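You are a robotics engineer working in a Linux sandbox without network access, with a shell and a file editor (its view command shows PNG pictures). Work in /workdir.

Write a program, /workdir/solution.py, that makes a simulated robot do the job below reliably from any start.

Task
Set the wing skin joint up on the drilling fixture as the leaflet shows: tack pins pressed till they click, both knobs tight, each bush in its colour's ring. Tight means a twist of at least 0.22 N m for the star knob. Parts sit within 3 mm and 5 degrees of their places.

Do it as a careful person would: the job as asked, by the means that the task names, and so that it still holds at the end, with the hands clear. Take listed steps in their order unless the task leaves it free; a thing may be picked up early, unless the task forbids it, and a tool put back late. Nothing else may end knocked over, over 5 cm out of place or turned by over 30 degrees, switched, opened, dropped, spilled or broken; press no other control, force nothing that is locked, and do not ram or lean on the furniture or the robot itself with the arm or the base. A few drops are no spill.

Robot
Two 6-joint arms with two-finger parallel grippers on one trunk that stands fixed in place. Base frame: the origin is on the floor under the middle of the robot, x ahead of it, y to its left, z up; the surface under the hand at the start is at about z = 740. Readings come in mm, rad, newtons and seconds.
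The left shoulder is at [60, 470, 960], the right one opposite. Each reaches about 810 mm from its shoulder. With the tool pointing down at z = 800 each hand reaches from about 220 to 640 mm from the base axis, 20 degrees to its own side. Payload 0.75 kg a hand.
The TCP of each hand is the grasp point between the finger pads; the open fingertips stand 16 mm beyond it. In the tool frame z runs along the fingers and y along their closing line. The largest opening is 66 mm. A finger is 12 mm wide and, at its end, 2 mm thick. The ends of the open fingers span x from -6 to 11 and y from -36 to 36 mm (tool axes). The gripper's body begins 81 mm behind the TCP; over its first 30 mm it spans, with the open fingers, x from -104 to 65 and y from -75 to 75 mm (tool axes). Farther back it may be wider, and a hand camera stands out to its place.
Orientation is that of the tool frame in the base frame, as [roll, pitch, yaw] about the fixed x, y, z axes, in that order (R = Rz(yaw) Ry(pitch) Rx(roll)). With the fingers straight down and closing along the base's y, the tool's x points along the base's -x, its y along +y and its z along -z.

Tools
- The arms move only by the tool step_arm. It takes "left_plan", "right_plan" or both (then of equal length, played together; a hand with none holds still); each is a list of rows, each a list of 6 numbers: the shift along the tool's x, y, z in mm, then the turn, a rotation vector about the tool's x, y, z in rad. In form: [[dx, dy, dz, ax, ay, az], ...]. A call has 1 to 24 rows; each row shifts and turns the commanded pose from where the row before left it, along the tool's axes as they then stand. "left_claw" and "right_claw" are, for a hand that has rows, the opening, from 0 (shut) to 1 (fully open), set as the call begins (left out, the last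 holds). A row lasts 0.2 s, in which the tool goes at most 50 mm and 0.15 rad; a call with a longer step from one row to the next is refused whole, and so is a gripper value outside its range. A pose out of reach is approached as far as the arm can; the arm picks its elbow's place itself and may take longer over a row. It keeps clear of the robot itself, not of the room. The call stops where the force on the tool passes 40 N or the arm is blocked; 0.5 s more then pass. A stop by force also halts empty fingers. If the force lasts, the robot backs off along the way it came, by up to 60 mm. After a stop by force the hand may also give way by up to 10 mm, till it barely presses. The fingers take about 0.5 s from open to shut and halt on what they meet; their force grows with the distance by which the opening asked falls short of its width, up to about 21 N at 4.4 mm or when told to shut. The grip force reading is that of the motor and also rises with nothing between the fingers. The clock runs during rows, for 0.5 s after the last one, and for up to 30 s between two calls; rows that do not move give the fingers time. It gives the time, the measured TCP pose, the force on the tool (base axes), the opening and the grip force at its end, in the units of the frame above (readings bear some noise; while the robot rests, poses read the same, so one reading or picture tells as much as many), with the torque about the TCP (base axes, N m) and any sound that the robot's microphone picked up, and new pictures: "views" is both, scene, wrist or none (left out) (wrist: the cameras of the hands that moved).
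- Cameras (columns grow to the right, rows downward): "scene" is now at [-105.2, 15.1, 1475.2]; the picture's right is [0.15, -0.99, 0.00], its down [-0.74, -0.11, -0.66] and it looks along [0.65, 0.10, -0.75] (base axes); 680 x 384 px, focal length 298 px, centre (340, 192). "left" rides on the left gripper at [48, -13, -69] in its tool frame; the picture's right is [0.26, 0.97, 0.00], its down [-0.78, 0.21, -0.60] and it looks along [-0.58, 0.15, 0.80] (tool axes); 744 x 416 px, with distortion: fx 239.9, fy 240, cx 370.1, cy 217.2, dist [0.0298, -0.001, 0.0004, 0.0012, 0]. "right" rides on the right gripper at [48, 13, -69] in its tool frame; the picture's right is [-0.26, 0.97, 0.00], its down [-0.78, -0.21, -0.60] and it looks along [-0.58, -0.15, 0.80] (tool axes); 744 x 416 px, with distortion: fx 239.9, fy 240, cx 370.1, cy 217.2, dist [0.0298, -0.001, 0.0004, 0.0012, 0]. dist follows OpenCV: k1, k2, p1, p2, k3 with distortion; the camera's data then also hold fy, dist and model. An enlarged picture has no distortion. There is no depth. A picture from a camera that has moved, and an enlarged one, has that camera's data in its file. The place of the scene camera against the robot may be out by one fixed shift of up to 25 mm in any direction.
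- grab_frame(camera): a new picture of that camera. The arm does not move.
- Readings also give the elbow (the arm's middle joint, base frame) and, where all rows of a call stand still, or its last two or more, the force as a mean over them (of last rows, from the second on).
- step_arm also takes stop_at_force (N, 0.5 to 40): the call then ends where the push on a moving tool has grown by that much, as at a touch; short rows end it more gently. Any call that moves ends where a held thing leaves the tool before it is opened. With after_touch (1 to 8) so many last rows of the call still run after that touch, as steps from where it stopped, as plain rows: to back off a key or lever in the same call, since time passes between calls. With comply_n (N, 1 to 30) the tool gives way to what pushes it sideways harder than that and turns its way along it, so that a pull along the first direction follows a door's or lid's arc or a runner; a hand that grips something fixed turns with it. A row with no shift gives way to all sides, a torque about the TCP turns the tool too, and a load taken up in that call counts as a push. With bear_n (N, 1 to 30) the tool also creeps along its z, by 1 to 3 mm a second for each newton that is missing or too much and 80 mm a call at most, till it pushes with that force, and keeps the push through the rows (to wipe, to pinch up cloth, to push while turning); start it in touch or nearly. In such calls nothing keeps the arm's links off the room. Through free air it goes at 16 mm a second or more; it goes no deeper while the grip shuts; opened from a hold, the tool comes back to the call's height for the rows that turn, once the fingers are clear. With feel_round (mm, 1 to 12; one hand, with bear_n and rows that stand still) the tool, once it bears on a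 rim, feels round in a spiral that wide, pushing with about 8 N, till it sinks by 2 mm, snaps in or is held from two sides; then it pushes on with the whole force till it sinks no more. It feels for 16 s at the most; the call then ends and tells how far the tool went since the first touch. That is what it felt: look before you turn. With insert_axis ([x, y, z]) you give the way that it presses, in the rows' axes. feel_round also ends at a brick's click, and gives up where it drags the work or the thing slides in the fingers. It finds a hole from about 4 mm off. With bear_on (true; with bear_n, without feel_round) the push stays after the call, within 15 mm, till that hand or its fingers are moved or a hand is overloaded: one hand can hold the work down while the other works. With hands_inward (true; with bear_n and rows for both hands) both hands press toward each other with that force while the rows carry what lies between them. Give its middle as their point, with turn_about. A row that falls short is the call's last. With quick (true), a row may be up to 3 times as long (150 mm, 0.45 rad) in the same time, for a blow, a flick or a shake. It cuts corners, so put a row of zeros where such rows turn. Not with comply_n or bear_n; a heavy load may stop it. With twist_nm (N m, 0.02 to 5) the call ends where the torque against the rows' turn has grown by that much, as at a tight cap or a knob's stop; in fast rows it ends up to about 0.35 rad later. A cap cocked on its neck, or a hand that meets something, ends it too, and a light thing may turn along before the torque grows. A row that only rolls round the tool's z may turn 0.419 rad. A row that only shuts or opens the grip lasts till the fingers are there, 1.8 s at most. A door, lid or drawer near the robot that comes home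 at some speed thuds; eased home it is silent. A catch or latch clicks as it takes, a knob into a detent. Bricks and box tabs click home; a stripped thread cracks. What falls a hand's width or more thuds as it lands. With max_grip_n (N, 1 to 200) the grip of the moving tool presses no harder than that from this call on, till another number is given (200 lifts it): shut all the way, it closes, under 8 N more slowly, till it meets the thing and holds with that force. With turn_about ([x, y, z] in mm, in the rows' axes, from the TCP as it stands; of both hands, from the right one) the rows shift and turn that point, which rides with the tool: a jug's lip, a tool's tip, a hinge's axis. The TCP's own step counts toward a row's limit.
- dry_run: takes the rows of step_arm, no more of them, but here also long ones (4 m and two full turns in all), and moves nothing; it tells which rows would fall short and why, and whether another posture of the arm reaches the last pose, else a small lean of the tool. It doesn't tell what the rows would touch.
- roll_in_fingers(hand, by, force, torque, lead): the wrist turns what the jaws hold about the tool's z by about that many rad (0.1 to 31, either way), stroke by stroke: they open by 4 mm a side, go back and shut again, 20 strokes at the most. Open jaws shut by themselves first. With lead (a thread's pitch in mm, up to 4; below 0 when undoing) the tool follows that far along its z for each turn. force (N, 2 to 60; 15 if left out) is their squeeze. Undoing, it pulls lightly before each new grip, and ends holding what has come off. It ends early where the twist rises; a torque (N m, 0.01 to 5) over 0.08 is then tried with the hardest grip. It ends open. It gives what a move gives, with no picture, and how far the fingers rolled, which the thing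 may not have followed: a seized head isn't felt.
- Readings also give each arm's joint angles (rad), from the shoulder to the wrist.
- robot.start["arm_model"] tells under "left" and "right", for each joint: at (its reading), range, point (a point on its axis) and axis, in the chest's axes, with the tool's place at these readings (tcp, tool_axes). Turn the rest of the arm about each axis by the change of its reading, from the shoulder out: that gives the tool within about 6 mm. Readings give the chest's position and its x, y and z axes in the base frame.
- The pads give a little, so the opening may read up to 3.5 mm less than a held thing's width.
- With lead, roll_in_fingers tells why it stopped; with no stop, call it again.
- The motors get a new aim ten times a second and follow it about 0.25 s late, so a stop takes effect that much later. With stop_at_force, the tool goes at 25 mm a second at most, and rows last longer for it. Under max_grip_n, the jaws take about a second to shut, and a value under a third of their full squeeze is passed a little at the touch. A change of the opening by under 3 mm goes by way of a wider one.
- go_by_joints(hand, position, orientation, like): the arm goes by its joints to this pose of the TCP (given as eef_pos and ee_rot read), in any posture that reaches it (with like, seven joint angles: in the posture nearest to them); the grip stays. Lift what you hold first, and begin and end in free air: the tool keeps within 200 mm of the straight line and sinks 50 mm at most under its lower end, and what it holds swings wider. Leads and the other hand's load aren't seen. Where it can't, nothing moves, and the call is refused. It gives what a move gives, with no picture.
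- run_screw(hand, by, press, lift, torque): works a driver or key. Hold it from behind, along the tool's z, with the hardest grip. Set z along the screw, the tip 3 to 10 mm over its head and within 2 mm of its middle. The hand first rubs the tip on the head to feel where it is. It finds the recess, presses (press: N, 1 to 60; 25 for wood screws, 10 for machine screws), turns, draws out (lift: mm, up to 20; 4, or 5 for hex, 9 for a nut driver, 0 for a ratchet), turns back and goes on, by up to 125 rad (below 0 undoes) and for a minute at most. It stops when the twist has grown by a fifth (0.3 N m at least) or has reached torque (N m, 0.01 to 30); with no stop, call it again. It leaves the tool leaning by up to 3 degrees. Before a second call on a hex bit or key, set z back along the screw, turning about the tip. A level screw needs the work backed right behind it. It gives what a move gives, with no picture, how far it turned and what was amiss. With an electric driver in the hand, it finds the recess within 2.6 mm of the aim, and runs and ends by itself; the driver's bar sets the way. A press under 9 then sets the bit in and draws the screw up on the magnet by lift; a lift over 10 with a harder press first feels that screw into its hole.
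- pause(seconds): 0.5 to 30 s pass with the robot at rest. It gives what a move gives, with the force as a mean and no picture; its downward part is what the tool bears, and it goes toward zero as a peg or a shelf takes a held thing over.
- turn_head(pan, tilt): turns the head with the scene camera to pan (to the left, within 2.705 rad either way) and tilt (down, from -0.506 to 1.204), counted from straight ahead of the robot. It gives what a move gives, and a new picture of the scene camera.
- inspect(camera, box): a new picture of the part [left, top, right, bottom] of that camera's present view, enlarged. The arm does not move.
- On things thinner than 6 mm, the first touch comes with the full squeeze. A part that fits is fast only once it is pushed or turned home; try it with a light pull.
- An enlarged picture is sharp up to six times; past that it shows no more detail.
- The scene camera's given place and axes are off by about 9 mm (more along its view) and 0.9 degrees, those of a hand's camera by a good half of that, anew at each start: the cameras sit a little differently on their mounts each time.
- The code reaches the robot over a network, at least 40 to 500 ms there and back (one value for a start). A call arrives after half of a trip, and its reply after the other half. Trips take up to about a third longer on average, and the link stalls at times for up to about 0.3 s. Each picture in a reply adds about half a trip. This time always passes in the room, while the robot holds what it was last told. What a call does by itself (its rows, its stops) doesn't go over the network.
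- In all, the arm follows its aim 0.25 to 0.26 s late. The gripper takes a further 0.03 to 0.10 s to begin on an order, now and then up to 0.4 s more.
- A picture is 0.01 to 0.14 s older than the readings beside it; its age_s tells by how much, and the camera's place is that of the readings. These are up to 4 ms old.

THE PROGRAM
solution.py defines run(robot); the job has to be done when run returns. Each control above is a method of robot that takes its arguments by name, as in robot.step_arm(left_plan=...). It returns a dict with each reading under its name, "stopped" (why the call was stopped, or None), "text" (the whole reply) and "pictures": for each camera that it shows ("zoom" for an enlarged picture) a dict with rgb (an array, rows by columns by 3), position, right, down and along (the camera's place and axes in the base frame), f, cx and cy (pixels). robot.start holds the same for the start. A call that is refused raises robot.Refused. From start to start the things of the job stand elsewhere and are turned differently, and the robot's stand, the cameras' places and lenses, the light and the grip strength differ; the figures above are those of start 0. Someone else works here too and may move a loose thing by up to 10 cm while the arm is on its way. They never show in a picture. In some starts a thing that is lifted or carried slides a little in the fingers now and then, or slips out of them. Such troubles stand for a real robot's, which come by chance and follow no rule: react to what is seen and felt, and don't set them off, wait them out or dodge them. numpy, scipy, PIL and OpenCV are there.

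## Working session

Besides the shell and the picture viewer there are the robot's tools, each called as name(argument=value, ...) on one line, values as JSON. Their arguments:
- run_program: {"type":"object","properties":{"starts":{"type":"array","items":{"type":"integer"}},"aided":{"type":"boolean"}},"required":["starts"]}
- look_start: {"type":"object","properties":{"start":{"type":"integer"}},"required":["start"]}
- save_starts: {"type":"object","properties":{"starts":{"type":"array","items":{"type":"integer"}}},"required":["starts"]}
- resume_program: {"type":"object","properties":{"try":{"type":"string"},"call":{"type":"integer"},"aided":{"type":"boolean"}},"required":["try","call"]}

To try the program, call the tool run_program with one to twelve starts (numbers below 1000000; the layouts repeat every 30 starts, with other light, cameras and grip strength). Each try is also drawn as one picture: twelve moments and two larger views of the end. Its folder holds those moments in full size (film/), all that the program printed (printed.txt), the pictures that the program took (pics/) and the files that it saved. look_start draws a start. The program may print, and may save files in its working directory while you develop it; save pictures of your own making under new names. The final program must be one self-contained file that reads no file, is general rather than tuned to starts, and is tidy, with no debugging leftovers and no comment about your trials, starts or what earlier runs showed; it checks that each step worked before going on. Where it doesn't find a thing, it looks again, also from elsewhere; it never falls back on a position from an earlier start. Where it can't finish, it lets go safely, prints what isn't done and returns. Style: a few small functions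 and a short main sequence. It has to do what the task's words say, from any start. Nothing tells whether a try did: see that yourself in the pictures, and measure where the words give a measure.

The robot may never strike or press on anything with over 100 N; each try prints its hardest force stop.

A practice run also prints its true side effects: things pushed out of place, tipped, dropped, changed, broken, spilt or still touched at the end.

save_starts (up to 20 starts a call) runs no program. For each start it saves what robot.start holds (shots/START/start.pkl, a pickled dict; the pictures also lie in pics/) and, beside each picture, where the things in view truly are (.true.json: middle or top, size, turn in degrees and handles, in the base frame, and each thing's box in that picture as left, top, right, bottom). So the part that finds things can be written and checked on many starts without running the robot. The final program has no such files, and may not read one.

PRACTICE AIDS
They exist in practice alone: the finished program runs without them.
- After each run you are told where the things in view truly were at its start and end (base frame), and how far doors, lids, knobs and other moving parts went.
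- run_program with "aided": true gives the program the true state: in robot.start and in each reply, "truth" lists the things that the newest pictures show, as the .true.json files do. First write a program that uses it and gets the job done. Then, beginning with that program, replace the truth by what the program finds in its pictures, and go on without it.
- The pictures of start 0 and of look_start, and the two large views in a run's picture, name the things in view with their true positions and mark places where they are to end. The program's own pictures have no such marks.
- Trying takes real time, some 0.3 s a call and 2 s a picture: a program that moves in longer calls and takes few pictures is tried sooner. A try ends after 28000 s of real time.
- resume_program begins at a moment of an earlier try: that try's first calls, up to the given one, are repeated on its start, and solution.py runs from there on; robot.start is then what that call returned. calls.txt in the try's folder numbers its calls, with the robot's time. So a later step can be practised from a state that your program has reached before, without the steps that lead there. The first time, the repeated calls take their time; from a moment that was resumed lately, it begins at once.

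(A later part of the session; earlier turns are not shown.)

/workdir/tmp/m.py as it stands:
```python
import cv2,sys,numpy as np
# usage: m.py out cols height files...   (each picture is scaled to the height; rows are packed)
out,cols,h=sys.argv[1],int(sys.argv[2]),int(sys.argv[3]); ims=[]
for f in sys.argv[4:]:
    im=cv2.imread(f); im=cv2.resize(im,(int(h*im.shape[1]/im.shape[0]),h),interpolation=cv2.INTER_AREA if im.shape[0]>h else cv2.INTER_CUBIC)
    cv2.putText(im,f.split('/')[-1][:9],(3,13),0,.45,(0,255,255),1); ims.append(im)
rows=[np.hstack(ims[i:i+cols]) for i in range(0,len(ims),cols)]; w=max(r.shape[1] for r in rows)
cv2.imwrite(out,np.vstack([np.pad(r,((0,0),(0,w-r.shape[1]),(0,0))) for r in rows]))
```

```bash
cd /workdir; cat src/e_arm.py src/j_main.py
```

```text
# ---------------------------------------------------------------- the arms

PINCH = np.array([2.8, 0., 11.])
WIDEST = 66.
STRETCH = 597.
LAG = np.array([-.006, -.009, 0, 0, -.003, 0])
REVERSAL = np.array([0, -.023, -.021, 0, .009, 0])
STIFFNESS = np.array([160, 165, 120, 45, 50, 7]) * 1e3
EASING = tuple(np.linspace(1, 0, 15) ** 2)


def between(start, end, share):
    return nudged(start, gap(start, end) * share)


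class Arm:
    """An arm with soft joints. Its readings are off, and a Kalman filter learns by how much from its camera."""

    def __init__(self, cell, name, side):
        self.cell, self.name, self.side = cell, name, side
        self.shoulder = np.array([60., 470. * side, 960.])
        self.home = pose((340, 500 * side, 1060), hand_axes(0, 0))
        self.hand, self.links = Body('palm'), [Body('link'), Body('link')]
        self.fingers = [Body(('finger', side), parent=self.hand) for side in SIDES]
        self.errors, self.doubt = np.zeros(21), np.eye(21)
        self.reading, self.command, self.rest, self.held = self.home, None, None, None
        self.goal, self.shunned = self.home, []
        self.read(cell.robot.start)
        self.lens = cell.robot.start['pictures'][name]
        self.camera = Body('camera', inv(self.reading) @ camera_frame(self.lens), self.hand)

    def joints(self, frame):
        return joints_for(self.shoulder, frame)[0]

    def effects(self, reading):
        """How far each of the errors moves the hand off a reading: of the joints, tool, base and a local rest."""
        return np.c_[jacobian(self.shoulder, self.joints(reading)) * (.02, .02, .025, .05, .04, .06),
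                     loose(3, 1, reading[:3, :3]), loose((14, 14, 4), 0), loose(.7, .25)]

    def read(self, reply):
        reading = pose(reply[self.name + '_eef_pos'], Rotation.from_euler('xyz', reply[self.name + '_ee_rot']).as_matrix())
        kept = np.r_[np.ones(15), np.full(6, np.exp(-norm(gap(self.reading, reading) * np.repeat((1, 200), 3)) / 200))]
        self.errors, self.doubt = kept * self.errors, np.outer(kept, kept) * self.doubt + np.diag(1 - kept ** 2)
        self.reading, self.width = reading, reply[self.name + '_grip_width']
        self.force, self.angles = np.array(reply[self.name + '_ft_force']), reply[self.name + '_joint angles']
        self.twisting = -reading[:3, 2] @ reply[self.name + '_wrist_torque']
        self.hand.frame = nudged(reading, self.effects(reading) @ self.errors)
        for finger, side in zip(self.fingers, SIDES):
            finger.local = pose((0, side * self.width / 2, 0))
        frames = links(self.shoulder, self.joints(self.hand.frame))
        self.links[0].frame, self.links[1].frame = frames[1], frames[3]

    def prior(self):
        effects = self.effects(self.reading)
        return np.linalg.cholesky(effects @ self.doubt @ effects.T + np.diag(np.repeat((.2, .001), 3)) ** 2)

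    def learn(self, fit):
        effects, before = self.effects(self.reading), fit.free[self.hand] @ fit.free[self.hand].T
        gain = self.doubt @ effects.T @ inv(before)
        self.errors = self.errors + gain @ gap(fit.first[self.hand], self.hand.frame)
        self.doubt = self.doubt - gain @ (before - fit.spread(self.hand)) @ gain.T

    def reading_at(self, frame):
        reading = frame
        for _ in range(3):
            reading = nudged(frame, -self.effects(reading) @ self.errors)
        return reading

    def twist(self, reading, turns):
        return jacobian(self.shoulder, self.joints(reading)) @ turns

    def command_for(self, frame):
        reading = self.reading_at(frame)
        return nudged(reading, self.twist(reading, LAG))

    def way_to(self, body, goal):
        """The change of the reading that brings the hand, or what it holds, onto a frame."""
        return gap(self.reading, self.reading_at(goal @ inv(body.frame) @ self.hand.frame))

    def poised(self, upward):
        """The command under which friction just keeps the arm from sinking (0) or from rising (1)."""
        return nudged(self.reading, self.rest + upward * self.twist(self.reading, REVERSAL))

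    def anchor(self):
        """Rows only shift the commanded pose; this sets it to a known one, under which the arm stays where it is."""
        self.rest = self.twist(self.reading, LAG)
        self.command = self.within_reach(self.poised(.2))
        self.cell.call('go_by_joints', hand=self.name, position=self.command[:3, 3].tolist(), like=self.angles,
                       orientation=Rotation.from_matrix(self.command[:3, :3]).as_euler('xyz').tolist())

    def wrist(self, frame):
        return frame[:3, 3] - HAND * frame[:3, 2] - self.shoulder

    def within_reach(self, command):
        return shifted(command, self.wrist(command) * min(603 / norm(self.wrist(command)) - 1, 0))

    def headroom(self, frame, stretch):
        """How far the hand can go straight up from a frame till the arm is stretched so far."""
        x, y, z = self.wrist(self.reading_at(frame))
        return np.sqrt(max(stretch ** 2 - x * x - y * y, 0)) - z

    def row_to(self, frame):
        """The row that takes the command to a frame, rounded as the robot does."""
        step = inv(self.command) @ frame
        shift, angles = step[:3, 3].round(1), np.radians(np.degrees(turn_of(step[:3, :3])).round(2))
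        self.command = self.command @ pose(shift, turn(angles))
        return [*shift.tolist(), *angles.tolist()]

    def send(self, commands, opening=None, **options):
        """Leads the commanded pose through some frames; tells why that stopped early, if it did."""
        path = []
        for start, end in zip([self.command] + commands, commands):
            count = int(max(norm(gap(start, end)[:3]) / 45, norm(gap(start, end)[3:]) / .14)) + 1
            path += [between(start, end, (i + 1) / count) for i in range(count)]
        if opening is not None:
            options[self.name + '_claw'] = float(np.clip(opening / WIDEST, 0, 1))
        for row in range(0, len(path), 24):
            options[self.name + '_plan'] = [self.row_to(self.within_reach(frame)) for frame in path[row:row + 24]]
            reply = self.cell.call('step_arm', **options)
            if reply['stopped'] or 'bear_n' in options or 'out of reach' in reply['text']:
                self.anchor()
            if reply['stopped']:
                return reply['stopped']

    def move(self, commands, opening=None, **options):
        """As send, where nothing is expected in the way."""
        stopped = self.send(commands, opening, **options)
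        if stopped:
            raise Trouble(f'the {self.name} arm stopped: {stopped}')

    def grip(self, opening):
        self.send([self.command] * 4, opening)

    def grips(self, part):
        width = part.girth(inv(part.frame) @ self.hand.frame)
        return abs(self.width - width) < min(4.5, width / 2)

    def route(self, goal):
        """Frames that lead up, across above all that is in the way, and down to just above the goal."""
        relief = Relief([thing for thing in self.cell.things if thing is not self.held])
        carried = [self.hand, *self.fingers] + [self.held] * bool(self.held)
        points = apply(inv(self.hand.frame), np.concatenate([body.outline() for body in carried]))
        start, end = self.joints(self.hand.frame), self.joints(goal)
        count = int(max(norm(gap(self.hand.frame, goal)[:3]) / 28, np.abs(end - start).max() / .09)) + 3
        shares, routes = (1 - np.cos(np.linspace(0, np.pi, count))) / 2, []
        for bend in (0, .15, .3, .45):
            frames = [links(self.shoulder, start + (end - start) * share
                            + bend * np.sin(np.pi * share) * np.array([0, -1, 1.4, 0, 0, 0]))[-1] for share in shares]
            needed = np.array([frame[2, 3] + max(45 - relief.clearance(apply(frame, points), 20), 0) for frame in frames])
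            so_far, ahead = np.maximum.accumulate(needed), np.maximum.accumulate(needed[::-1])[::-1]
            ceiling = np.array([frame[2, 3] + self.headroom(frame, 580) for frame in frames])
            heights = maximum_filter1d(np.minimum(ahead, np.maximum(so_far, ceiling)), 3)
            routes.append((heights.max() + 100 * bend, [shifted(f, UP * (z - f[2, 3])) for f, z in zip(frames, heights)]))
        return min(routes, key=leading)[1]

    def land(self, before, last, opening=None):
        """Comes down onto a commanded pose so that each joint's friction ends up on the same side every time."""
        sides = np.sign(self.joints(shifted(last, UP)) - self.joints(last))[[2, 2, 3, 2, 5]]
        back = np.r_[UP * 24, 0, 0, 0] + self.twist(last, np.r_[.018, sides * (-.012, .024, .012, -.012, .016)])
        self.move(before + [nudged(last, back * share) for share in (.6, 1)[:2 * (not before)] + EASING], opening)
        self.rest = gap(self.reading, self.command)

    def travel(self, goal, opening=None):
        self.goal = goal
        commands = [self.command_for(frame) for frame in self.route(goal)]
        up = [shifted(self.command, UP * z) for z in np.arange(8, commands[0][2, 3] - self.command[2, 3], 16)]
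        self.land(up + commands[:1] + commands, self.command_for(goal), opening)

    def settle(self, body, goal, tolerance):
        """Brings the hand, or what it holds, onto a frame."""
        half = LONG.get(body.kind, 0)
        slack = np.array([.006, .006, 0] if half else [.012, .012, .03])
        for tries in range(8):
            miss = gap(body.frame, goal)
            off = max(norm(miss[:2] + np.cross(miss[3:], goal[:3, 0] * half * side)[:2]) for side in SIDES)
            note(f'settle {body.kind} off {off:.2f} miss {miss[:3].round(1)} {(miss[3:] * 1e3).round()}')  #dev
            if off < tolerance * (1 + tries / 8) and -12 < miss[2] < 2.5 and norm(miss[3:5]) < .025:
                return
            miss[3:] -= np.clip(miss[3:], -slack, slack)
            miss *= 1 if tries == 0 else .7 if tries == 1 else .5
            self.land([], nudged(self.poised(0), self.way_to(body, nudged(body.frame, miss))))
        if norm(gap(body.frame, goal)[:2]) > 3 * tolerance + 1:
            raise Trouble(f'the {self.name} hand does not get to its place')

    def slide(self, height, lead=12):
        """Straight up or down by a height, or till something holds the soft arm back by the lead. Tells what is left."""
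        way = self.way_to(self.hand, shifted(self.hand.frame, UP * height)) / abs(height)
        start, level, sent, left = self.poised(height > 0), self.reading[2, 3], 0, abs(height)
        while left > 1.5 + (height > 0) * 3 and sent + left - abs(height) < lead - 2.5:
            step = min(lead - (sent + left - abs(height)), left)
            self.move([nudged(start, way * (sent + step * share)) for share in (.05, .25, .5, .7, .9, 1)])
            sent, left = sent + step, abs(height) - (self.reading[2, 3] - level) * np.sign(height)
        return left

    def feel(self, force, reach=4):
        """Presses straight down and feels round for a hole."""
        self.send([self.command] * 2, bear_n=force, feel_round=reach, insert_axis=(-self.hand.frame[2, :3]).tolist())

    def shake(self, way, upward):
        """Tugs along a way and back, also crosswise, under a steady upward force: that frees what hangs on a narrow ledge."""
        levers, start = jacobian(self.shoulder, self.joints(self.reading))[:3], self.poised(upward > 0)
        tugs = [side * 8 * turn(UP * angle) @ way for angle in (0, .9, -.9, 1.57, 0) for side in SIDES]
        commands = [nudged(start, self.twist(self.reading, (tug + UP * upward) @ levers / STIFFNESS)) for tug in [0] + tugs + [0]]
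        self.move([command for command in commands for _ in range(2)])

    def roll(self, angle, rows=23, **options):
        """Turns the hand about its own axis; tells why that stopped early, if it did."""
        return self.send([self.command @ flat(0, 0, 0, angle * (k + 1) / rows) for k in range(rows)], **options)


# ---------------------------------------------------------------- the job

def far_first(seats):
    return sorted(seats, key=lambda seat: -norm(seat.frame[:2, 3] - (60, -470)))


def leaflet_order(cell):
    """The seats, in the order in which they are to be filled."""
    fixture = cell.things[0]
    yield Seat('board', fixture, flat(0, 0, 12), 16)
    yield from far_first([Seat('skin', fixture, flat(0, 38, 28), 11), Seat('skin', fixture, flat(0, -38, 28, np.pi), 11)])
    yield Seat('stringer', fixture, flat(0, 0, 32), 56)
    yield from far_first([Seat('pin', fixture, flat(100 * x, 21 * y, 18), 18) for x, y in CORNERS])
    yield from [Seat('spacer', fixture, flat(155 * x, 0, 36), 52) for x in SIDES]
    yield Seat('jig', fixture, flat(0, 0, 60), 28)
    yield from [Seat('knob', fixture, flat(155 * x, 0, 72 + THREAD), 9) for x in SIDES]
    yield from [Seat(colour, fixture, flat(x, y, 43), 29) for x, y, colour in RINGS]


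def stand_up(cell, part):
    """Stands a fallen part up again, or else lays it so that this can be done next."""
    stands = free_seats(cell, part)[:12]
    cost, stop = stop_over(cell, part, stands)
    if cost > 3 * EASY:
        stop = min((cost, stop), stop_over(cell, part, resting_places(cell, part), stands[0]), key=leading)[1]
    if not stop:
        raise Trouble(f'the fallen {part.kind} cannot be grasped')
    carry(cell, part, stop)


def choose(cell, seat):
    """The part for a seat: one that has gone astray, or else the handiest."""
    if not cell.loose_parts(seat.kind):
        look_from_above(cell, seat.kind)
    parts = cell.loose_parts(seat.kind)
    astray = [part for part in parts if not part.upright or (np.abs(apply(inv(cell.things[0].frame), part.place)[:2]) < (185, 85)).all()]
    if not parts:
        raise Trouble(f'no {seat.kind} is to be seen')
    return astray[0] if astray else min(parts, key=lambda part: plan(cell, part, seat)[0])


def set_aside(cell, part, away_from):
    """Moves a part away from some bodies and from the stop midway; tells whether there was a place for it."""
    clear = clear_of(away_from + [Body('jig', midway(cell))])
    stop = stop_over(cell, part, [stop for stop in free_seats(cell, part) if clear(part.kind, stop.frame)])[1]
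    if stop:
        carry(cell, part, stop)
    return bool(stop)


def movable(cell):
    return [thing for thing in cell.things if thing.kind in GRIPS and thing.kind != 'pin' and thing not in cell.placed]


def fetch_early(cell):
    """Brings forward the parts that the finished stack would keep the hands from."""
    stack = [Body(seat.kind, seat.frame) for seat in leaflet_order(cell)]
    for part in movable(cell):
        known, now = cell.things, taking(cell, part)
        cell.things = known + stack
        later, cell.things = taking(cell, part), known
        if part.kind not in LONG and later > now + EASY:
            set_aside(cell, part, [part])


def make_room(cell, part, seat):
    """Clears what keeps the hands from a seat or a part, or else the part from a stop midway; tells if there was any."""
    hemmed_in = taking(cell, part) > 2 * HARD
    if setting(cell, part, seat) == np.inf:
        wanted = [cell.things[0], Body(part.kind, seat.frame)]
    elif hemmed_in:
        wanted = [part, Body('jig', drawn(part, 100))] if part.kind == 'jig' else [part]
    else:
        wanted = [Body(part.kind, midway(cell))]
    clear = clear_of(wanted)
    for thing in sorted(movable(cell), key=lambda thing: norm(thing.place - wanted[0].place)):
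        if thing is not part and not clear(thing.kind, thing.frame) and set_aside(cell, thing, wanted):
            return True
    return hemmed_in and part.kind == 'jig' and draw_out(cell, part)


def best_stop(cell, part, seat):
    """What the best way to a seat costs beyond the least, and the stop on that way, if one hand cannot do it well alone."""
    direct, least = plan(cell, part, seat)[0], min(setting(cell, part, seat), 4 * HARD)
    if direct <= least + EASY:
        return direct - least, None
    stops = free_seats(cell, part)
    if part.kind == 'pin' and cell.loose_parts('spacer'):
        stops = [stop for stop in stops if stop.support.kind == 'spacer']
        stops += [Seat('pin', Body('spacer', spot), flat(0, 0, 6), 18) for spot in free_spots(cell, Body('spacer'))]
    cost, stop = stop_over(cell, part, stops, seat, least)
    note(f'direct {direct:.1f} stop-over {cost:.1f} least {least:.1f}')  #dev
    return (cost - least, stop) if cost + 5 < direct else (direct - least, None)


def fill(cell, seat):
    """Brings a part to a seat."""
    part = choose(cell, seat)
    if seated(part, seat):
        return part
    for _ in range(3):
        if not part.upright:
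            stand_up(cell, part)
    for _ in range(6):
        cost, stop = best_stop(cell, part, seat)
        if cost < HARD or not make_room(cell, part, seat):
            break
    if stop and stop.support and stop.support not in cell.things:
        stop.support = fill(cell, Seat('spacer', None, stop.support.frame, 0))
    if stop:
        carry(cell, part, stop)
    carry(cell, part, seat)
    return part


def put_down(cell, arm, places):
    """Sets what a hand holds down at the first place that suits its grasp, unless it is stuck where it is."""
    part = arm.held
    if part and arm.grips(part) and arm.slide(70, 22) < 10:
        for stop in places(cell, part):
            if seat_site(cell, part, stop, 5).best(arm, inv(part.local), (6,))[0] < 3 * EASY:
                insert(cell, arm, stop)
                release(cell, arm, stop)
                return


def empty_hand(cell, arm):
    """Sets down what a hand still holds, and opens the hand."""
    part = arm.held
    for places in (free_seats, free_seats, resting_places):
        with contextlib.suppress(Trouble):
            put_down(cell, arm, places)
    if arm.held:
        arm.held = None
        part.attach(None)
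        if not arm.grips(part):
            cell.things.remove(part)
    if norm(arm.hand.place - arm.home[:3, 3]) > 60:
        arm.send([arm.poised(.4)] * 4, arm.width + 10)
        arm.slide(40, 30)


def clear_hands(cell):
    for arm in cell.arms * 2:
        with contextlib.suppress(Trouble):
            empty_hand(cell, arm)
            park(cell, arm)


def review(cell):
    """Finds anew where the loose parts are."""
    views = cell.bench_views()
    for thing in cell.things[1:]:
        if thing not in cell.placed:
            frame = thing.frame  #dev
            score = likeness(thing, views, cell.scene(), resting(thing, 1.5, 1))
            note(f'check {thing.kind} {score:.2f} {gap(frame, thing.frame)[:3].round(1)}')  #dev
            if score < .3:
                cell.things.remove(thing)
    find_missing(cell, views, WANTED, True)


def persist(cell, step, *arguments):
    """Does a step; after a mishap it clears the hands, looks again and tries anew."""
    for _ in range(8):
        try:
            return step(cell, *arguments)
        except Trouble as trouble:
            note(f'!! {trouble}')  #dev
            last = trouble
            for arm in cell.arms:
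                arm.shunned.append(arm.goal)
            clear_hands(cell)
            review(cell)
    raise last


def prepare(cell):
    for arm in cell.arms:
        arm.anchor()
        arm.travel(arm.home)
        calibrate_camera(cell, arm)
    survey(cell)
    for arm in cell.arms[::-1]:
        persist(cell, calibrate_arm, arm)
        park(cell, arm)


def run(robot):
    robot = dev_start(robot)  #dev
    cell, todo = Cell(robot), None
    try:
        prepare(cell)
        dev_go(cell, [])  #dev
        persist(cell, fetch_early)
        todo = list(leaflet_order(cell))
        todo = [seat for seat in todo if seat.kind in DEV['cfg'].get('only', seat.kind)]  #dev
        while todo:
            dev_go(cell, todo)  #dev
            seat = todo[0]
            cell.placed.append(persist(cell, fill, seat))
            if seat.kind == 'knob':
                persist(cell, tighten, cell.placed[-1], seat)
            todo.pop(0)
    except Trouble as trouble:
        print(f'Not done: {", ".join(seat.kind for seat in todo) if todo else "the whole job"} ({trouble}).')
    clear_hands(cell)
```

View /workdir/runs/037_start8/dbg/0053.jpg

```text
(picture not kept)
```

```bash
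cd /workdir; sed -n 48,62p runs/037_start8/calls.txt | cut -c1-400; ls runs/037_start8/film runs/037_start8/pics | head -40; grep -n "pick width\|====" runs/037_start8/out.txt | cut -c1-160
```

```text
48 144.8 s step_arm
49 148.3 s step_arm
50 162.7 s step_arm
51 165.1 s step_arm
52 165.3 s inspect
53 165.5 s inspect
54 169.8 s step_arm
55 171.7 s step_arm
56 173.6 s step_arm
57 175.6 s step_arm
58 177.1 s step_arm
59 178.9 s step_arm
60 180.8 s step_arm
61 186.5 s step_arm
62 192.0 s step_arm
runs/037_start8/film:
00_0s.png
01_22s.png
02_57s.png
03_84s.png
04_106s.png
05_133s.png
06_187s.png
07_229s.png
08_277s.png
09_335s.png
10_427s.png
11_502s.png

runs/037_start8/pics:
000_left.json
000_left.png
000_right.json
000_right.png
000_scene.json
000_scene.png
006_zoom.json
006_zoom.png
009_zoom.json
009_zoom.png
015_zoom.json
015_zoom.png
018_zoom.json
018_zoom.png
019_scene.json
019_scene.png
020_zoom.json
020_zoom.png
021_zoom.json
021_zoom.png
022_zoom.json
022_zoom.png
026_zoom.json
026_zoom.png
030_zoom.json
37:  49    148   136 ==== board [267. 421. 740.] -> [452.  97. 752.] cost 0.8 ('left', np.float64(1.0), np.float64(66.0))
42:  57    176   151 pick width 0.0 miss [ 2.272 -0.006  1.082 -0.011  0.005  0.001]
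65:  66    193   167 ==== board [267. 421. 740.] -> [452.  97. 752.] cost 1.6 ('left', np.float64(1.0), np.float64(66.0))
70:  74    217   182 pick width 0.0 miss [ 0.366 -1.332  0.989 -0.008  0.005  0.001]
93:  83    237   199 ==== board [267. 421. 740.] -> [452.  97. 752.] cost 2.8 ('left', np.float64(15.0), np.float64(66.0))
98:  91    261   212 pick width 0.0 miss [ 1.147 -0.128  0.28  -0.012 -0.    -0.002]
121: 100    279   228 ==== board [267. 422. 740.] -> [452.  97. 752.] cost 3.2 ('left', np.float64(15.0), np.float64(66.0))
126: 108    304   242 pick width 0.1 miss [ 1.287 -0.654  0.746 -0.006 -0.004  0.004]
149: 117    325   262 ==== board [266. 421. 740.] -> [452.  97. 752.] cost 4.8 ('left', np.float64(1.0), np.float64(66.0))
155: 126    351   277 pick width 0.0 miss [ 0.25  -1.088  0.325 -0.004  0.009 -0.   ]
178: 135    369   293 ==== board [266. 421. 740.] -> [452.  97. 752.] cost 5.6 ('left', np.float64(1.0), np.float64(66.0))
183: 143    394   309 pick width 0.0 miss [ 1.097  0.648  0.612 -0.007  0.002  0.003]
206: 152    413   328 ==== board [266. 421. 740.] -> [452.  97. 752.] cost 6.8 ('left', np.float64(15.0), np.float64(66.0))
211: 160    437   344 pick width 0.0 miss [ 0.661  0.217  0.551 -0.008  0.006  0.01 ]
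234: 169    455   362 ==== board [266. 422. 740.] -> [452.  97. 752.] cost 7.2 ('left', np.float64(15.0), np.float64(66.0))
239: 177    481   385 pick width 0.0 miss [-0.252  0.637  0.464  0.004  0.002  0.005]
```

```bash
cd /workdir; python tmp/m.py tmp/o.jpg 2 420 runs/037_start8/dbg/0005.jpg runs/037_start8/dbg/0007.jpg runs/037_start8/dbg/0012.jpg runs/037_start8/dbg/0014.jpg; cat src/g_cell.py; cat src/c_fit.py
```

```text
# ---------------------------------------------------------------- looking

class Cell:
    """The robot, and what is known of the things on the bench."""

    def __init__(self, robot):
        self.robot, self.things, self.placed, self.eye, self.heard = robot, [], [], Body('camera'), ''
        self.arms = [Arm(self, 'left', 1), Arm(self, 'right', -1)]

    def call(self, control, **arguments):
        try:
            self.reply = getattr(self.robot, control)(**arguments)
        except self.robot.Refused as refusal:
            raise Trouble(f'{control} was refused: {refusal}') from None
        self.heard += str(self.reply.get('heard', ''))
        for arm in self.arms:
            arm.read(self.reply)
        return self.reply

    def find(self, kind):
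        return [thing for thing in self.things if thing.kind == kind]

    def loose_parts(self, kind):
        return [thing for thing in self.find(kind) if thing not in self.placed]

    def scene(self):
        return self.things + [body for arm in self.arms for body in arm.fingers + [arm.hand] + arm.links]

    def view(self, points, arm=None):
        """An enlarged picture that shows the points, from a hand's camera or else from the head's."""
        name, camera, lens = (arm.name, arm.camera, arm.lens) if arm else ('scene', self.eye, self.lens)
        seen = apply(inv(camera.frame), points)
        pixels = lens['f'] * seen[:, :2] / np.maximum(seen[:, 2:], 20) + (lens['cx'], lens['cy'])
        size = np.array(lens['rgb'].shape[1::-1])
        half = np.clip((np.ptp(pixels, axis=0) / size).max() / 2, 1 / 12, .45) * size
        middle = np.clip((pixels.min(0) + pixels.max(0)) / 2, half, size - half)
        box = np.r_[middle - half, middle + half].astype(int).tolist()
        return View(self.robot.inspect(camera=name, box=box)['pictures']['zoom'], camera)

    def bench_views(self):
        return [self.view([(x, y + side * 270, TABLE) for x in (215, 900) for side in SIDES]) for y in (480, 0, -480)]

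    def look(self, arm, points, bodies, free=(), from_head=False):
        """Fits the hand's true frame, and those of the free bodies, to new pictures."""
        views = [self.view(points, arm)] + ([self.view(points)] if from_head else [])
        free = {arm.hand: arm.prior(), **dict(free), **({self.eye: loose(.3, .04)} if from_head else {})}
        snapshot(self, views, bodies, free)  #dev
        fit = Fit(views, bodies, self.scene(), free)
        show(fit)  #dev
        return fit


def around(place, reach):
    return place + np.r_[np.eye(3), -np.eye(3)] * reach


def park(cell, *arms):
    for arm in arms or cell.arms:
        if norm(arm.hand.place - arm.home[:3, 3]) > 60:
            arm.travel(arm.home)


def candidates(cell, kind, views, relief, fallen):
    """Groups of frames that a missing thing may have, each group at one spot."""
    region = (cell.things[0].place[:2] if cell.things else (500, 0)) + np.array([-BENCH - 10, BENCH + (150, 10)])
    if kind == 'pin':
        yield from ([seat.frame] for seat in free_seats(cell, Body('pin')))
    if fallen and kind in TUMBLES:
        for place, eye in patches(kind, views, cell.scene(), region):
            yield [frame for tilt in [0] * (kind != 'pin') + TUMBLES[kind] for posture in postures(kind, tilt)
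                   for frame in grounded(kind, shifted(posture, place), eye, relief)]
    elif kind != 'pin':
        for guess in guesses(kind, views, cell.scene(), region):
            raised = grounded(kind, guess, cell.eye.place, relief) if fallen and kind in GRIPS else []
            frames = [guess] + [frame for frame in raised if frame[2, 3] > TABLE + 2]
            yield [frame @ spin for frame in frames for spin in spins(1 + (kind == 'skin'))]


def search_for(cell, kind, views, fallen):
    """The likeliest thing of a kind that is not yet known, and how like it the views are."""
    best, scene, relief = (0., None), cell.scene(), Relief(cell.things, cell=2.)
    for frames in filter(None, candidates(cell, kind, views, relief, fallen)):
        bodies, sights = [Body(kind, frame) for frame in frames], views
        if len(bodies) > 4:
            close = [view for view in views if view.camera is not cell.eye and view.shows(view.project(bodies[0].middle))]
            sights = close or [cell.view(around(bodies[0].middle, 60))]
            bodies = sorted(bodies, key=lambda body: -coverage(body, sights, scene))[:12]
        for body in bodies:
            shift = 12 if kind == 'leaflet' else 1 if kind == 'pin' and body.upright else 4
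            unusual = not body.upright or kind != 'pin' and body.place[2] > TABLE + 2
            score = likeness(body, sights, scene, resting(body, shift, 10 if kind in TUMBLES else 2.5)) - .08 * unusual
            if kind in LONG:
                score += np.clip(relief.clearance(body.outline(), 0) / 100, -.3, 0)
            if fallen: note(f'  maybe {score:.2f} {body.middle.round()} {body.frame[:3, 2].round(2)}')  #dev
            if all(norm(other.middle - body.middle) > 11 for other in cell.things if other.kind in TUMBLES):
                best = max(best, (score, body), key=leading)
        if best[0] > .55:
            break
    return best


def find_missing(cell, views, kinds, fallen=False):
    """Adds to the known things what the views show of those that are missing."""
    for kind in kinds:
        while len(cell.find(kind)) < WANTED[kind]:
            score, body = search_for(cell, kind, views, fallen)
            note(f'find {kind} {score:.2f} {body and (body.middle.round(1), body.frame[:3, 2].round(2))}')  #dev
            if score < .3:
                break
            cell.things.append(body)


def look_from_above(cell, kind):
    """Looks through the hands' cameras for a thing that the head's does not show."""
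    fixture = cell.things[0]
    for arm in cell.arms[::-1]:
        for x, y in ((-40, 200), (60, 400)):
            spot = fixture.place + (x, y * arm.side, 0)
            arm.travel(pose(spot + (-60, 0, 280), hand_axes(-.3 * arm.side, 0)), WIDEST)
            fit = cell.look(arm, around(spot, 250), cell.things)
            arm.learn(fit)
            known = len(cell.things)
            find_missing(cell, fit.views, [kind], True)
            if len(cell.things) > known:
                return
        park(cell, arm)


def survey(cell):
    """Finds everything on the bench; the parts' known sizes correct the head camera's tilt and height."""
    cell.lens = cell.call('turn_head', pan=0, tilt=.88)['pictures']['scene']
    cell.eye.frame = camera_frame(cell.lens)
    views = cell.bench_views()
    for kinds in (['fixture'], list(WANTED)[:6]):
        find_missing(cell, views, kinds)
        if not cell.find('fixture'):
            raise Trouble('no fixture is to be seen')
        Fit(views, cell.things, cell.scene(), {cell.eye: loose((0, 0, 12), (.8, .8, 0)),
                                              **{thing: resting(thing, 10, 1) for thing in cell.things}},
            2 if len(kinds) == 1 else 0)
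    find_missing(cell, views, WANTED)


def calibrate_camera(cell, arm):
    """Finds a hand camera's place on the hand from its sight of the fingers."""
    prior = loose(3, .5)
    for opening in (WIDEST, 24):
        arm.grip(opening)
        view = cell.view(around(arm.hand.place, 45), arm)
        view.smooth = np.maximum(view.smooth, 70)
        fit = Fit([view], arm.fingers, arm.fingers, {arm.camera: prior})
        for seed in range(1, 7):
            if fit.support() < .9:
                fit = fit.again(seed)
        show(fit)  #dev
        prior = np.linalg.cholesky(fit.spread(arm.camera))


def calibrate_arm(cell, arm):
    """Learns an arm's errors from its sight of the fixture in several postures."""
    fixture, good = cell.things[0], 0
    for y, z, heading, lean in ((130, 130, .9, .3), (90, 110, 1.55, .5), (170, 110, .1, 0), (60, 110, .7, .75),
                                (150, 150, 1.2, .1), (120, 120, .5, .3)):
        arm.travel(pose(fixture.place + (-50, y * arm.side, z), hand_axes(-heading * arm.side, lean)), WIDEST)
        fit = cell.look(arm, around(fixture.place, 200), cell.things[:6])
        if fit.support() > .5:
            arm.learn(fit)
            good += 1
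        else:
            fit.undo()
        if good == 4:
            return
    raise Trouble(f'the {arm.name} camera does not make the fixture out')
# ---------------------------------------------------------------- fitting models to pictures

def tone(rgb):
    """Colour coordinates in which brightness counts less than hue."""
    level = np.log(np.maximum(np.asarray(rgb, np.float32), 0) + 25)
    return level - .6 * level.mean(-1, keepdims=True)


class View:
    """A picture, taken by the camera that a body stands for."""

    def __init__(self, picture, camera):
        self.camera, self.f = camera, picture['f']
        self.centre = np.array([picture['cx'], picture['cy']]) - .5
        self.rgb = picture['rgb']
        self.smooth = cv2.GaussianBlur(self.rgb.astype(np.float32), (0, 0), .8)
        self.size = np.array(self.rgb.shape[1::-1])
        some = self.smooth[::8, ::8].reshape(-1, 3)
        wood = some[(norm(unit(some) - unit(np.array(COLOURS['wood'])), axis=1) < .06) & (some[:, 0] > 90)]
        self.gain = COLOURS['wood'] / np.median(wood, axis=0) if len(wood) > 150 else np.full(3, 1.15)

    def masks(self):
        """For each of the COLOURS, the pixels that it explains about as well as any other, in light or shade."""
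        seen = tone(self.smooth * self.gain)
        off = {name: np.minimum(*(norm(seen - tone(np.multiply(rgb, shade)), axis=2) for shade in (1, .62)))
               for name, rgb in COLOURS.items()}
        least = np.min(list(off.values()), axis=0)
        masks = {name: distance < np.minimum(least + .07, .4) for name, distance in off.items()}
        return {**masks, 'print': ~masks['wood']}

    def project(self, points):
        seen = apply(inv(self.camera.frame), points)
        return self.f * seen[..., :2] / np.maximum(seen[..., 2:], 1e-3) + self.centre

    def rays(self, pixels):
        pixels = np.atleast_2d(pixels)
        return unit(np.c_[(pixels - self.centre) / self.f, np.ones(len(pixels))] @ self.camera.frame[:3, :3].T)

    def on_level(self, pixels, z):
        rays = self.rays(pixels)
        return self.camera.place + rays * (z - self.camera.place[2]) / rays[:, 2:]

    def shows(self, pixels, margin=3):
        return ((pixels > margin) & (pixels < self.size - 1 - margin)).all(-1)

    def colours(self, pixels):
        grid = np.asarray(pixels, np.float32).reshape(len(pixels), -1, 2)
        found = cv2.remap(self.smooth, grid[..., 0], grid[..., 1], cv2.INTER_CUBIC, borderMode=cv2.BORDER_REPLICATE)
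        return found.reshape(pixels.shape[:-1] + (3,))

    def flow(self, points, motion):
        """Pixel motion of points, for each of their motions (points x motions x 3)."""
        axes = self.camera.frame[:3, :3]
        seen, motion = ((points - self.camera.place) @ axes)[:, None], motion @ axes
        return self.f / seen[..., 2:] * (motion[..., :2] - seen[..., :2] / seen[..., 2:] * motion[..., 2:])


def cast(eye, rays, bodies):
    """Depth, expected colour and body index of what each ray meets first."""
    depth = np.where(rays[:, 2] < -.05, (TABLE - 6 - eye[2]) / np.minimum(rays[:, 2], -.05), 1e4)
    colour, owner = np.tile(np.array(COLOURS['wood'], float), (len(rays), 1)), np.full(len(rays), -1)
    for index, body in enumerate(bodies):
        frame = body.frame
        start, ways = apply(inv(frame), eye), rays @ frame[:3, :3]
        for solid in body.solids:
            to = solid.middle - start
            near = np.flatnonzero(to @ to - np.maximum(ways @ to, 0) ** 2 <= solid.reach ** 2)
            if len(near):
                far, normal = solid.hit(start, ways[near])
                first = far < depth[near]
                shade = .6 + .4 * (normal[first] @ frame[2, :3])
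                near = near[first]
                depth[near], owner[near] = far[first], index
                colour[near] = shade[:, None] * COLOURS[solid.colour]
    return depth, colour, owner


class Edges:
    """Points on the visible edges of some bodies in a view, with the colour step expected across each."""

    def __init__(self, view, bodies, scene, spacing=7):
        self.view, eye, parts = view, view.camera.place, [(np.zeros((0, 3)), np.zeros((0, 3)), np.zeros(0, int))]
        for index, body in enumerate(bodies):
            frame = body.frame
            start = apply(inv(frame), eye)
            for solid in body.solids:
                if solid.has_edges:
                    step = max(spacing * norm(solid.middle - start) / view.f, .5)
                    parts += [(apply(frame, p), t @ frame[:3, :3].T, np.full(len(p), index))
                              for p, t in solid.edges(start, step)]
        points, tangents, owner = map(np.concatenate, zip(*parts))
        keep = view.shows(view.project(points), 5) & ((points - eye) @ view.camera.frame[:3, 2] > 15)
        points, tangents, owner = points[keep], tangents[keep], owner[keep]
        pixels = view.project(points)
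        way = view.flow(points, tangents[:, None])[:, 0]
        normal = unit(way) @ np.array([[0., 1], [-1, 0]])
        depth, colour, _ = cast(eye, view.rays(np.r_[pixels, pixels + 1.5 * normal, pixels - 1.5 * normal]), scene)
        colour = colour.reshape(3, -1, 3)
        step, far = colour[1] - colour[2], norm(points - eye, axis=1)
        keep = (depth[:len(far)] > far - .6) & (norm(step, axis=1) > 14) & (norm(way, axis=1) > .15 * view.f / far)
        self.points, self.pixels, self.normal, self.step = points[keep], pixels[keep], normal[keep], unit(step[keep])
        self.tangents, self.owner = tangents[keep], np.array(bodies + [None])[owner[keep]]

    def strength(self, reach):
        """How well the picture shows the expected step, at each whole offset along the normals."""
        if not len(self.pixels):
            return np.zeros((0, 2 * reach + 1))
        line = self.pixels[:, None] + np.arange(-reach - 1, reach + 2)[:, None] * self.normal[:, None]
        side = 2 * self.normal[:, None, ::-1] * (1, -1)
        left, right = self.view.colours(line + side), self.view.colours(line - side)
        mean = (left + right + self.view.colours(line)) / 3
        slope = (mean[:, 2:] - mean[:, :-2]) / 2
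        size = norm(slope, axis=2)
        fitting = np.maximum((slope * self.step[:, None]).sum(2), .35 * size)
        crossing = norm(left - right, axis=2)[:, 1:-1] / 4
        return fitting * size ** 2 / (size ** 2 + 3 * crossing ** 2 + 1e-6) * self.view.shows(line[:, 1:-1], 1)


def peaks(strength):
    """Edge quality from 0 to 1 at the strength's local maxima, and their offsets between pixels."""
    before, after = np.roll(strength, 1, 1), np.roll(strength, -1, 1)
    top = (strength >= before) & (strength > after) & (strength > 2)
    top[:, [0, -1]] = False
    fine = np.clip((after - before) / (2 * (2 * strength - before - after) + 1e-6), -.5, .5)
    return top * strength ** 2 / (strength ** 2 + 36), fine + np.arange(strength.shape[1]) - strength.shape[1] // 2


def search(quality, slopes, start, weight, random):
    """The parameters that put most points on edges: a cross-entropy search within the prior."""
    reach, rows = quality.shape[1] // 2, np.arange(len(quality))
    mean, spread = np.zeros(len(start)), np.eye(len(start)) * 1.1
    for _ in range(14):
        trials = mean + random.standard_normal((300, len(start))) @ spread.T
        trials[0], trials[1] = mean, 0
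        moves = trials @ slopes.T
        blur = np.clip(.3 * np.sqrt(moves.var(0).mean()), 1, 8)
        field = gaussian_filter1d(maximum_filter1d(quality, 2 * int(blur) + 1, axis=1), blur * .7, axis=1, mode='constant')
        score = field[rows, np.clip(np.rint(moves).astype(int) + reach, 0, 2 * reach)] @ weight
        order = np.argsort(.5 * ((trials + start) ** 2).sum(1) - score)
        best = trials[order[:30]]
        spread = np.linalg.cholesky(.75 * np.atleast_2d(np.cov((best - mean).T)) + .25 * spread @ spread.T
                                    + 1e-9 * np.eye(len(start)))
        mean = best[:12].mean(0)
    return mean


def loose(shift, tilt, axes=np.eye(3), pivot=(0, 0, 0)):
    """A prior: twists of one standard deviation, as columns. Tilts are in degrees, about a pivot off the origin."""
    sigma = np.r_[np.broadcast_to(shift, 3), np.radians(np.broadcast_to(tilt, 3))]
    twists = np.kron(np.eye(2), axes) * sigma
    twists[:3] += np.cross(pivot, twists[3:].T).T
    return twists[:, sigma > 0]


class Fit:
    """Moves the free bodies, within their priors, till the bodies' edges lie on those of the views."""

    def __init__(self, views, bodies, scene, free, rounds=2, seed=0):
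        self.views, self.bodies, self.scene, self.free = views, bodies, scene, free
        self.first = {body: body.local for body in free}
        ends = np.cumsum([0] + [prior.shape[1] for prior in free.values()])
        self.span = {body: slice(a, b) for body, a, b in zip(free, ends, ends[1:])}
        self.x, self.info = np.zeros(ends[-1]), np.eye(ends[-1])
        random = np.random.default_rng(seed)
        self.move(random.standard_normal(len(self.x)) * .8 * bool(seed))
        for scale in (1, .35, .2)[:rounds]:
            edges, slopes, weight = self.linearise(9)
            if len(slopes) >= 8:
                reach = int(np.clip(3 * scale * np.percentile(norm(slopes, axis=1), 80), 6, 110))
                quality = peaks(np.concatenate([e.strength(reach) for e in edges]))[0]
                self.move(scale * search(quality, slopes * scale, self.x * scale, weight * .5, random))
        for width in (2.2, 1.2):
            self.refine(width)
        self.merit = self.support(bodies[0]) + self.support() - self.x @ self.x / 400

    def linearise(self, spacing):
        edges = [Edges(view, self.bodies, self.scene, spacing) for view in self.views]
        slopes = []
        for e in edges:
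            motion = np.zeros((len(e.points), len(self.x), 3))
            for body, prior in self.free.items():
                share = np.array([owner.rides_on(body) for owner in e.owner], float) - e.view.camera.rides_on(body)
                arm = (e.points - body.place)[:, None]
                motion[:, self.span[body]] = share[:, None, None] * (prior[:3].T + np.cross(prior[3:].T, arm))
            slopes.append((e.view.flow(e.points, motion) * e.normal[:, None]).sum(2))
        self.owner = np.concatenate([e.owner for e in edges])
        group = np.array([self.bodies.index(o) * len(edges) + i for i, e in enumerate(edges) for o in e.owner], int)
        coarse = np.concatenate([.3 * e.view.f / norm(e.points - e.view.camera.place, axis=1) for e in edges])
        weight = np.minimum(1, np.sqrt(120 / np.maximum(np.bincount(group), 1)))[group]
        return edges, np.concatenate(slopes), weight / np.maximum(coarse, 1) ** 2

    def move(self, by):
        self.x = self.x + by
        for body in sorted(self.free, key=lambda b: -sum(b.rides_on(other) for other in self.free)):
            body.frame = nudged(body.frame, self.free[body] @ by[self.span[body]])

    def refine(self, width):
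        self.edges, slopes, weight = self.linearise(6)
        quality, offset = peaks(np.concatenate([e.strength(7) for e in self.edges]))
        by, rows = np.zeros(len(self.x)), np.arange(len(slopes))
        for _ in range(8):
            miss = offset - (slopes @ by)[:, None]
            trust = quality * np.exp(-.5 * (miss / width) ** 2)
            pick = trust.argmax(1)
            pull = slopes.T * (trust[rows, pick] * weight)
            self.info = pull @ slopes + np.eye(len(by))
            by = np.linalg.solve(self.info, pull @ offset[rows, pick] - self.x)
        self.miss = miss[rows, pick]
        self.found = (np.abs(self.miss) < 1.6) & (quality[rows, pick] > .2)
        self.move(by)

    def support(self, body=None):
        """The share of edge points that the pictures bear out. A long part's long edges fit anywhere along it."""
        mine = np.array([body is None or owner is body for owner in self.owner], bool)
        share = self.found[mine].sum() / max(mine.sum(), 1)
        if body and body.kind in LONG:
            mine &= np.abs(np.concatenate([e.tangents for e in self.edges]) @ body.frame[:3, 0]) < .7
            share = min(share, (self.found[mine].sum() + 3) / (mine.sum() + 3) + .15)
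        return share

    def spread(self, body):
        """The covariance that is left of the body's twist."""
        part = self.span[body]
        return self.free[body] @ inv(self.info)[part, part] @ self.free[body].T

    def undo(self):
        for body, frame in self.first.items():
            body.local = frame

    def again(self, seed, free=(), margin=.04, start=None):
        """This fit, unless one with other priors, or another start for the first body, is better by a margin."""
        last = {body: body.local for body in self.free}
        self.undo()
        if start is not None:
            self.bodies[0].local = start
        other = Fit(self.views, self.bodies, self.scene, {**self.free, **dict(free)}, seed=seed)
        if other.merit > self.merit + margin:
            return other
        for body, frame in last.items():
            body.local = frame
        return self


def camera_frame(picture):
    axes = Rotation.from_matrix(np.c_[picture['right'], picture['down'], picture['along']]).as_matrix()
    return pose(picture['position'], axes)
```

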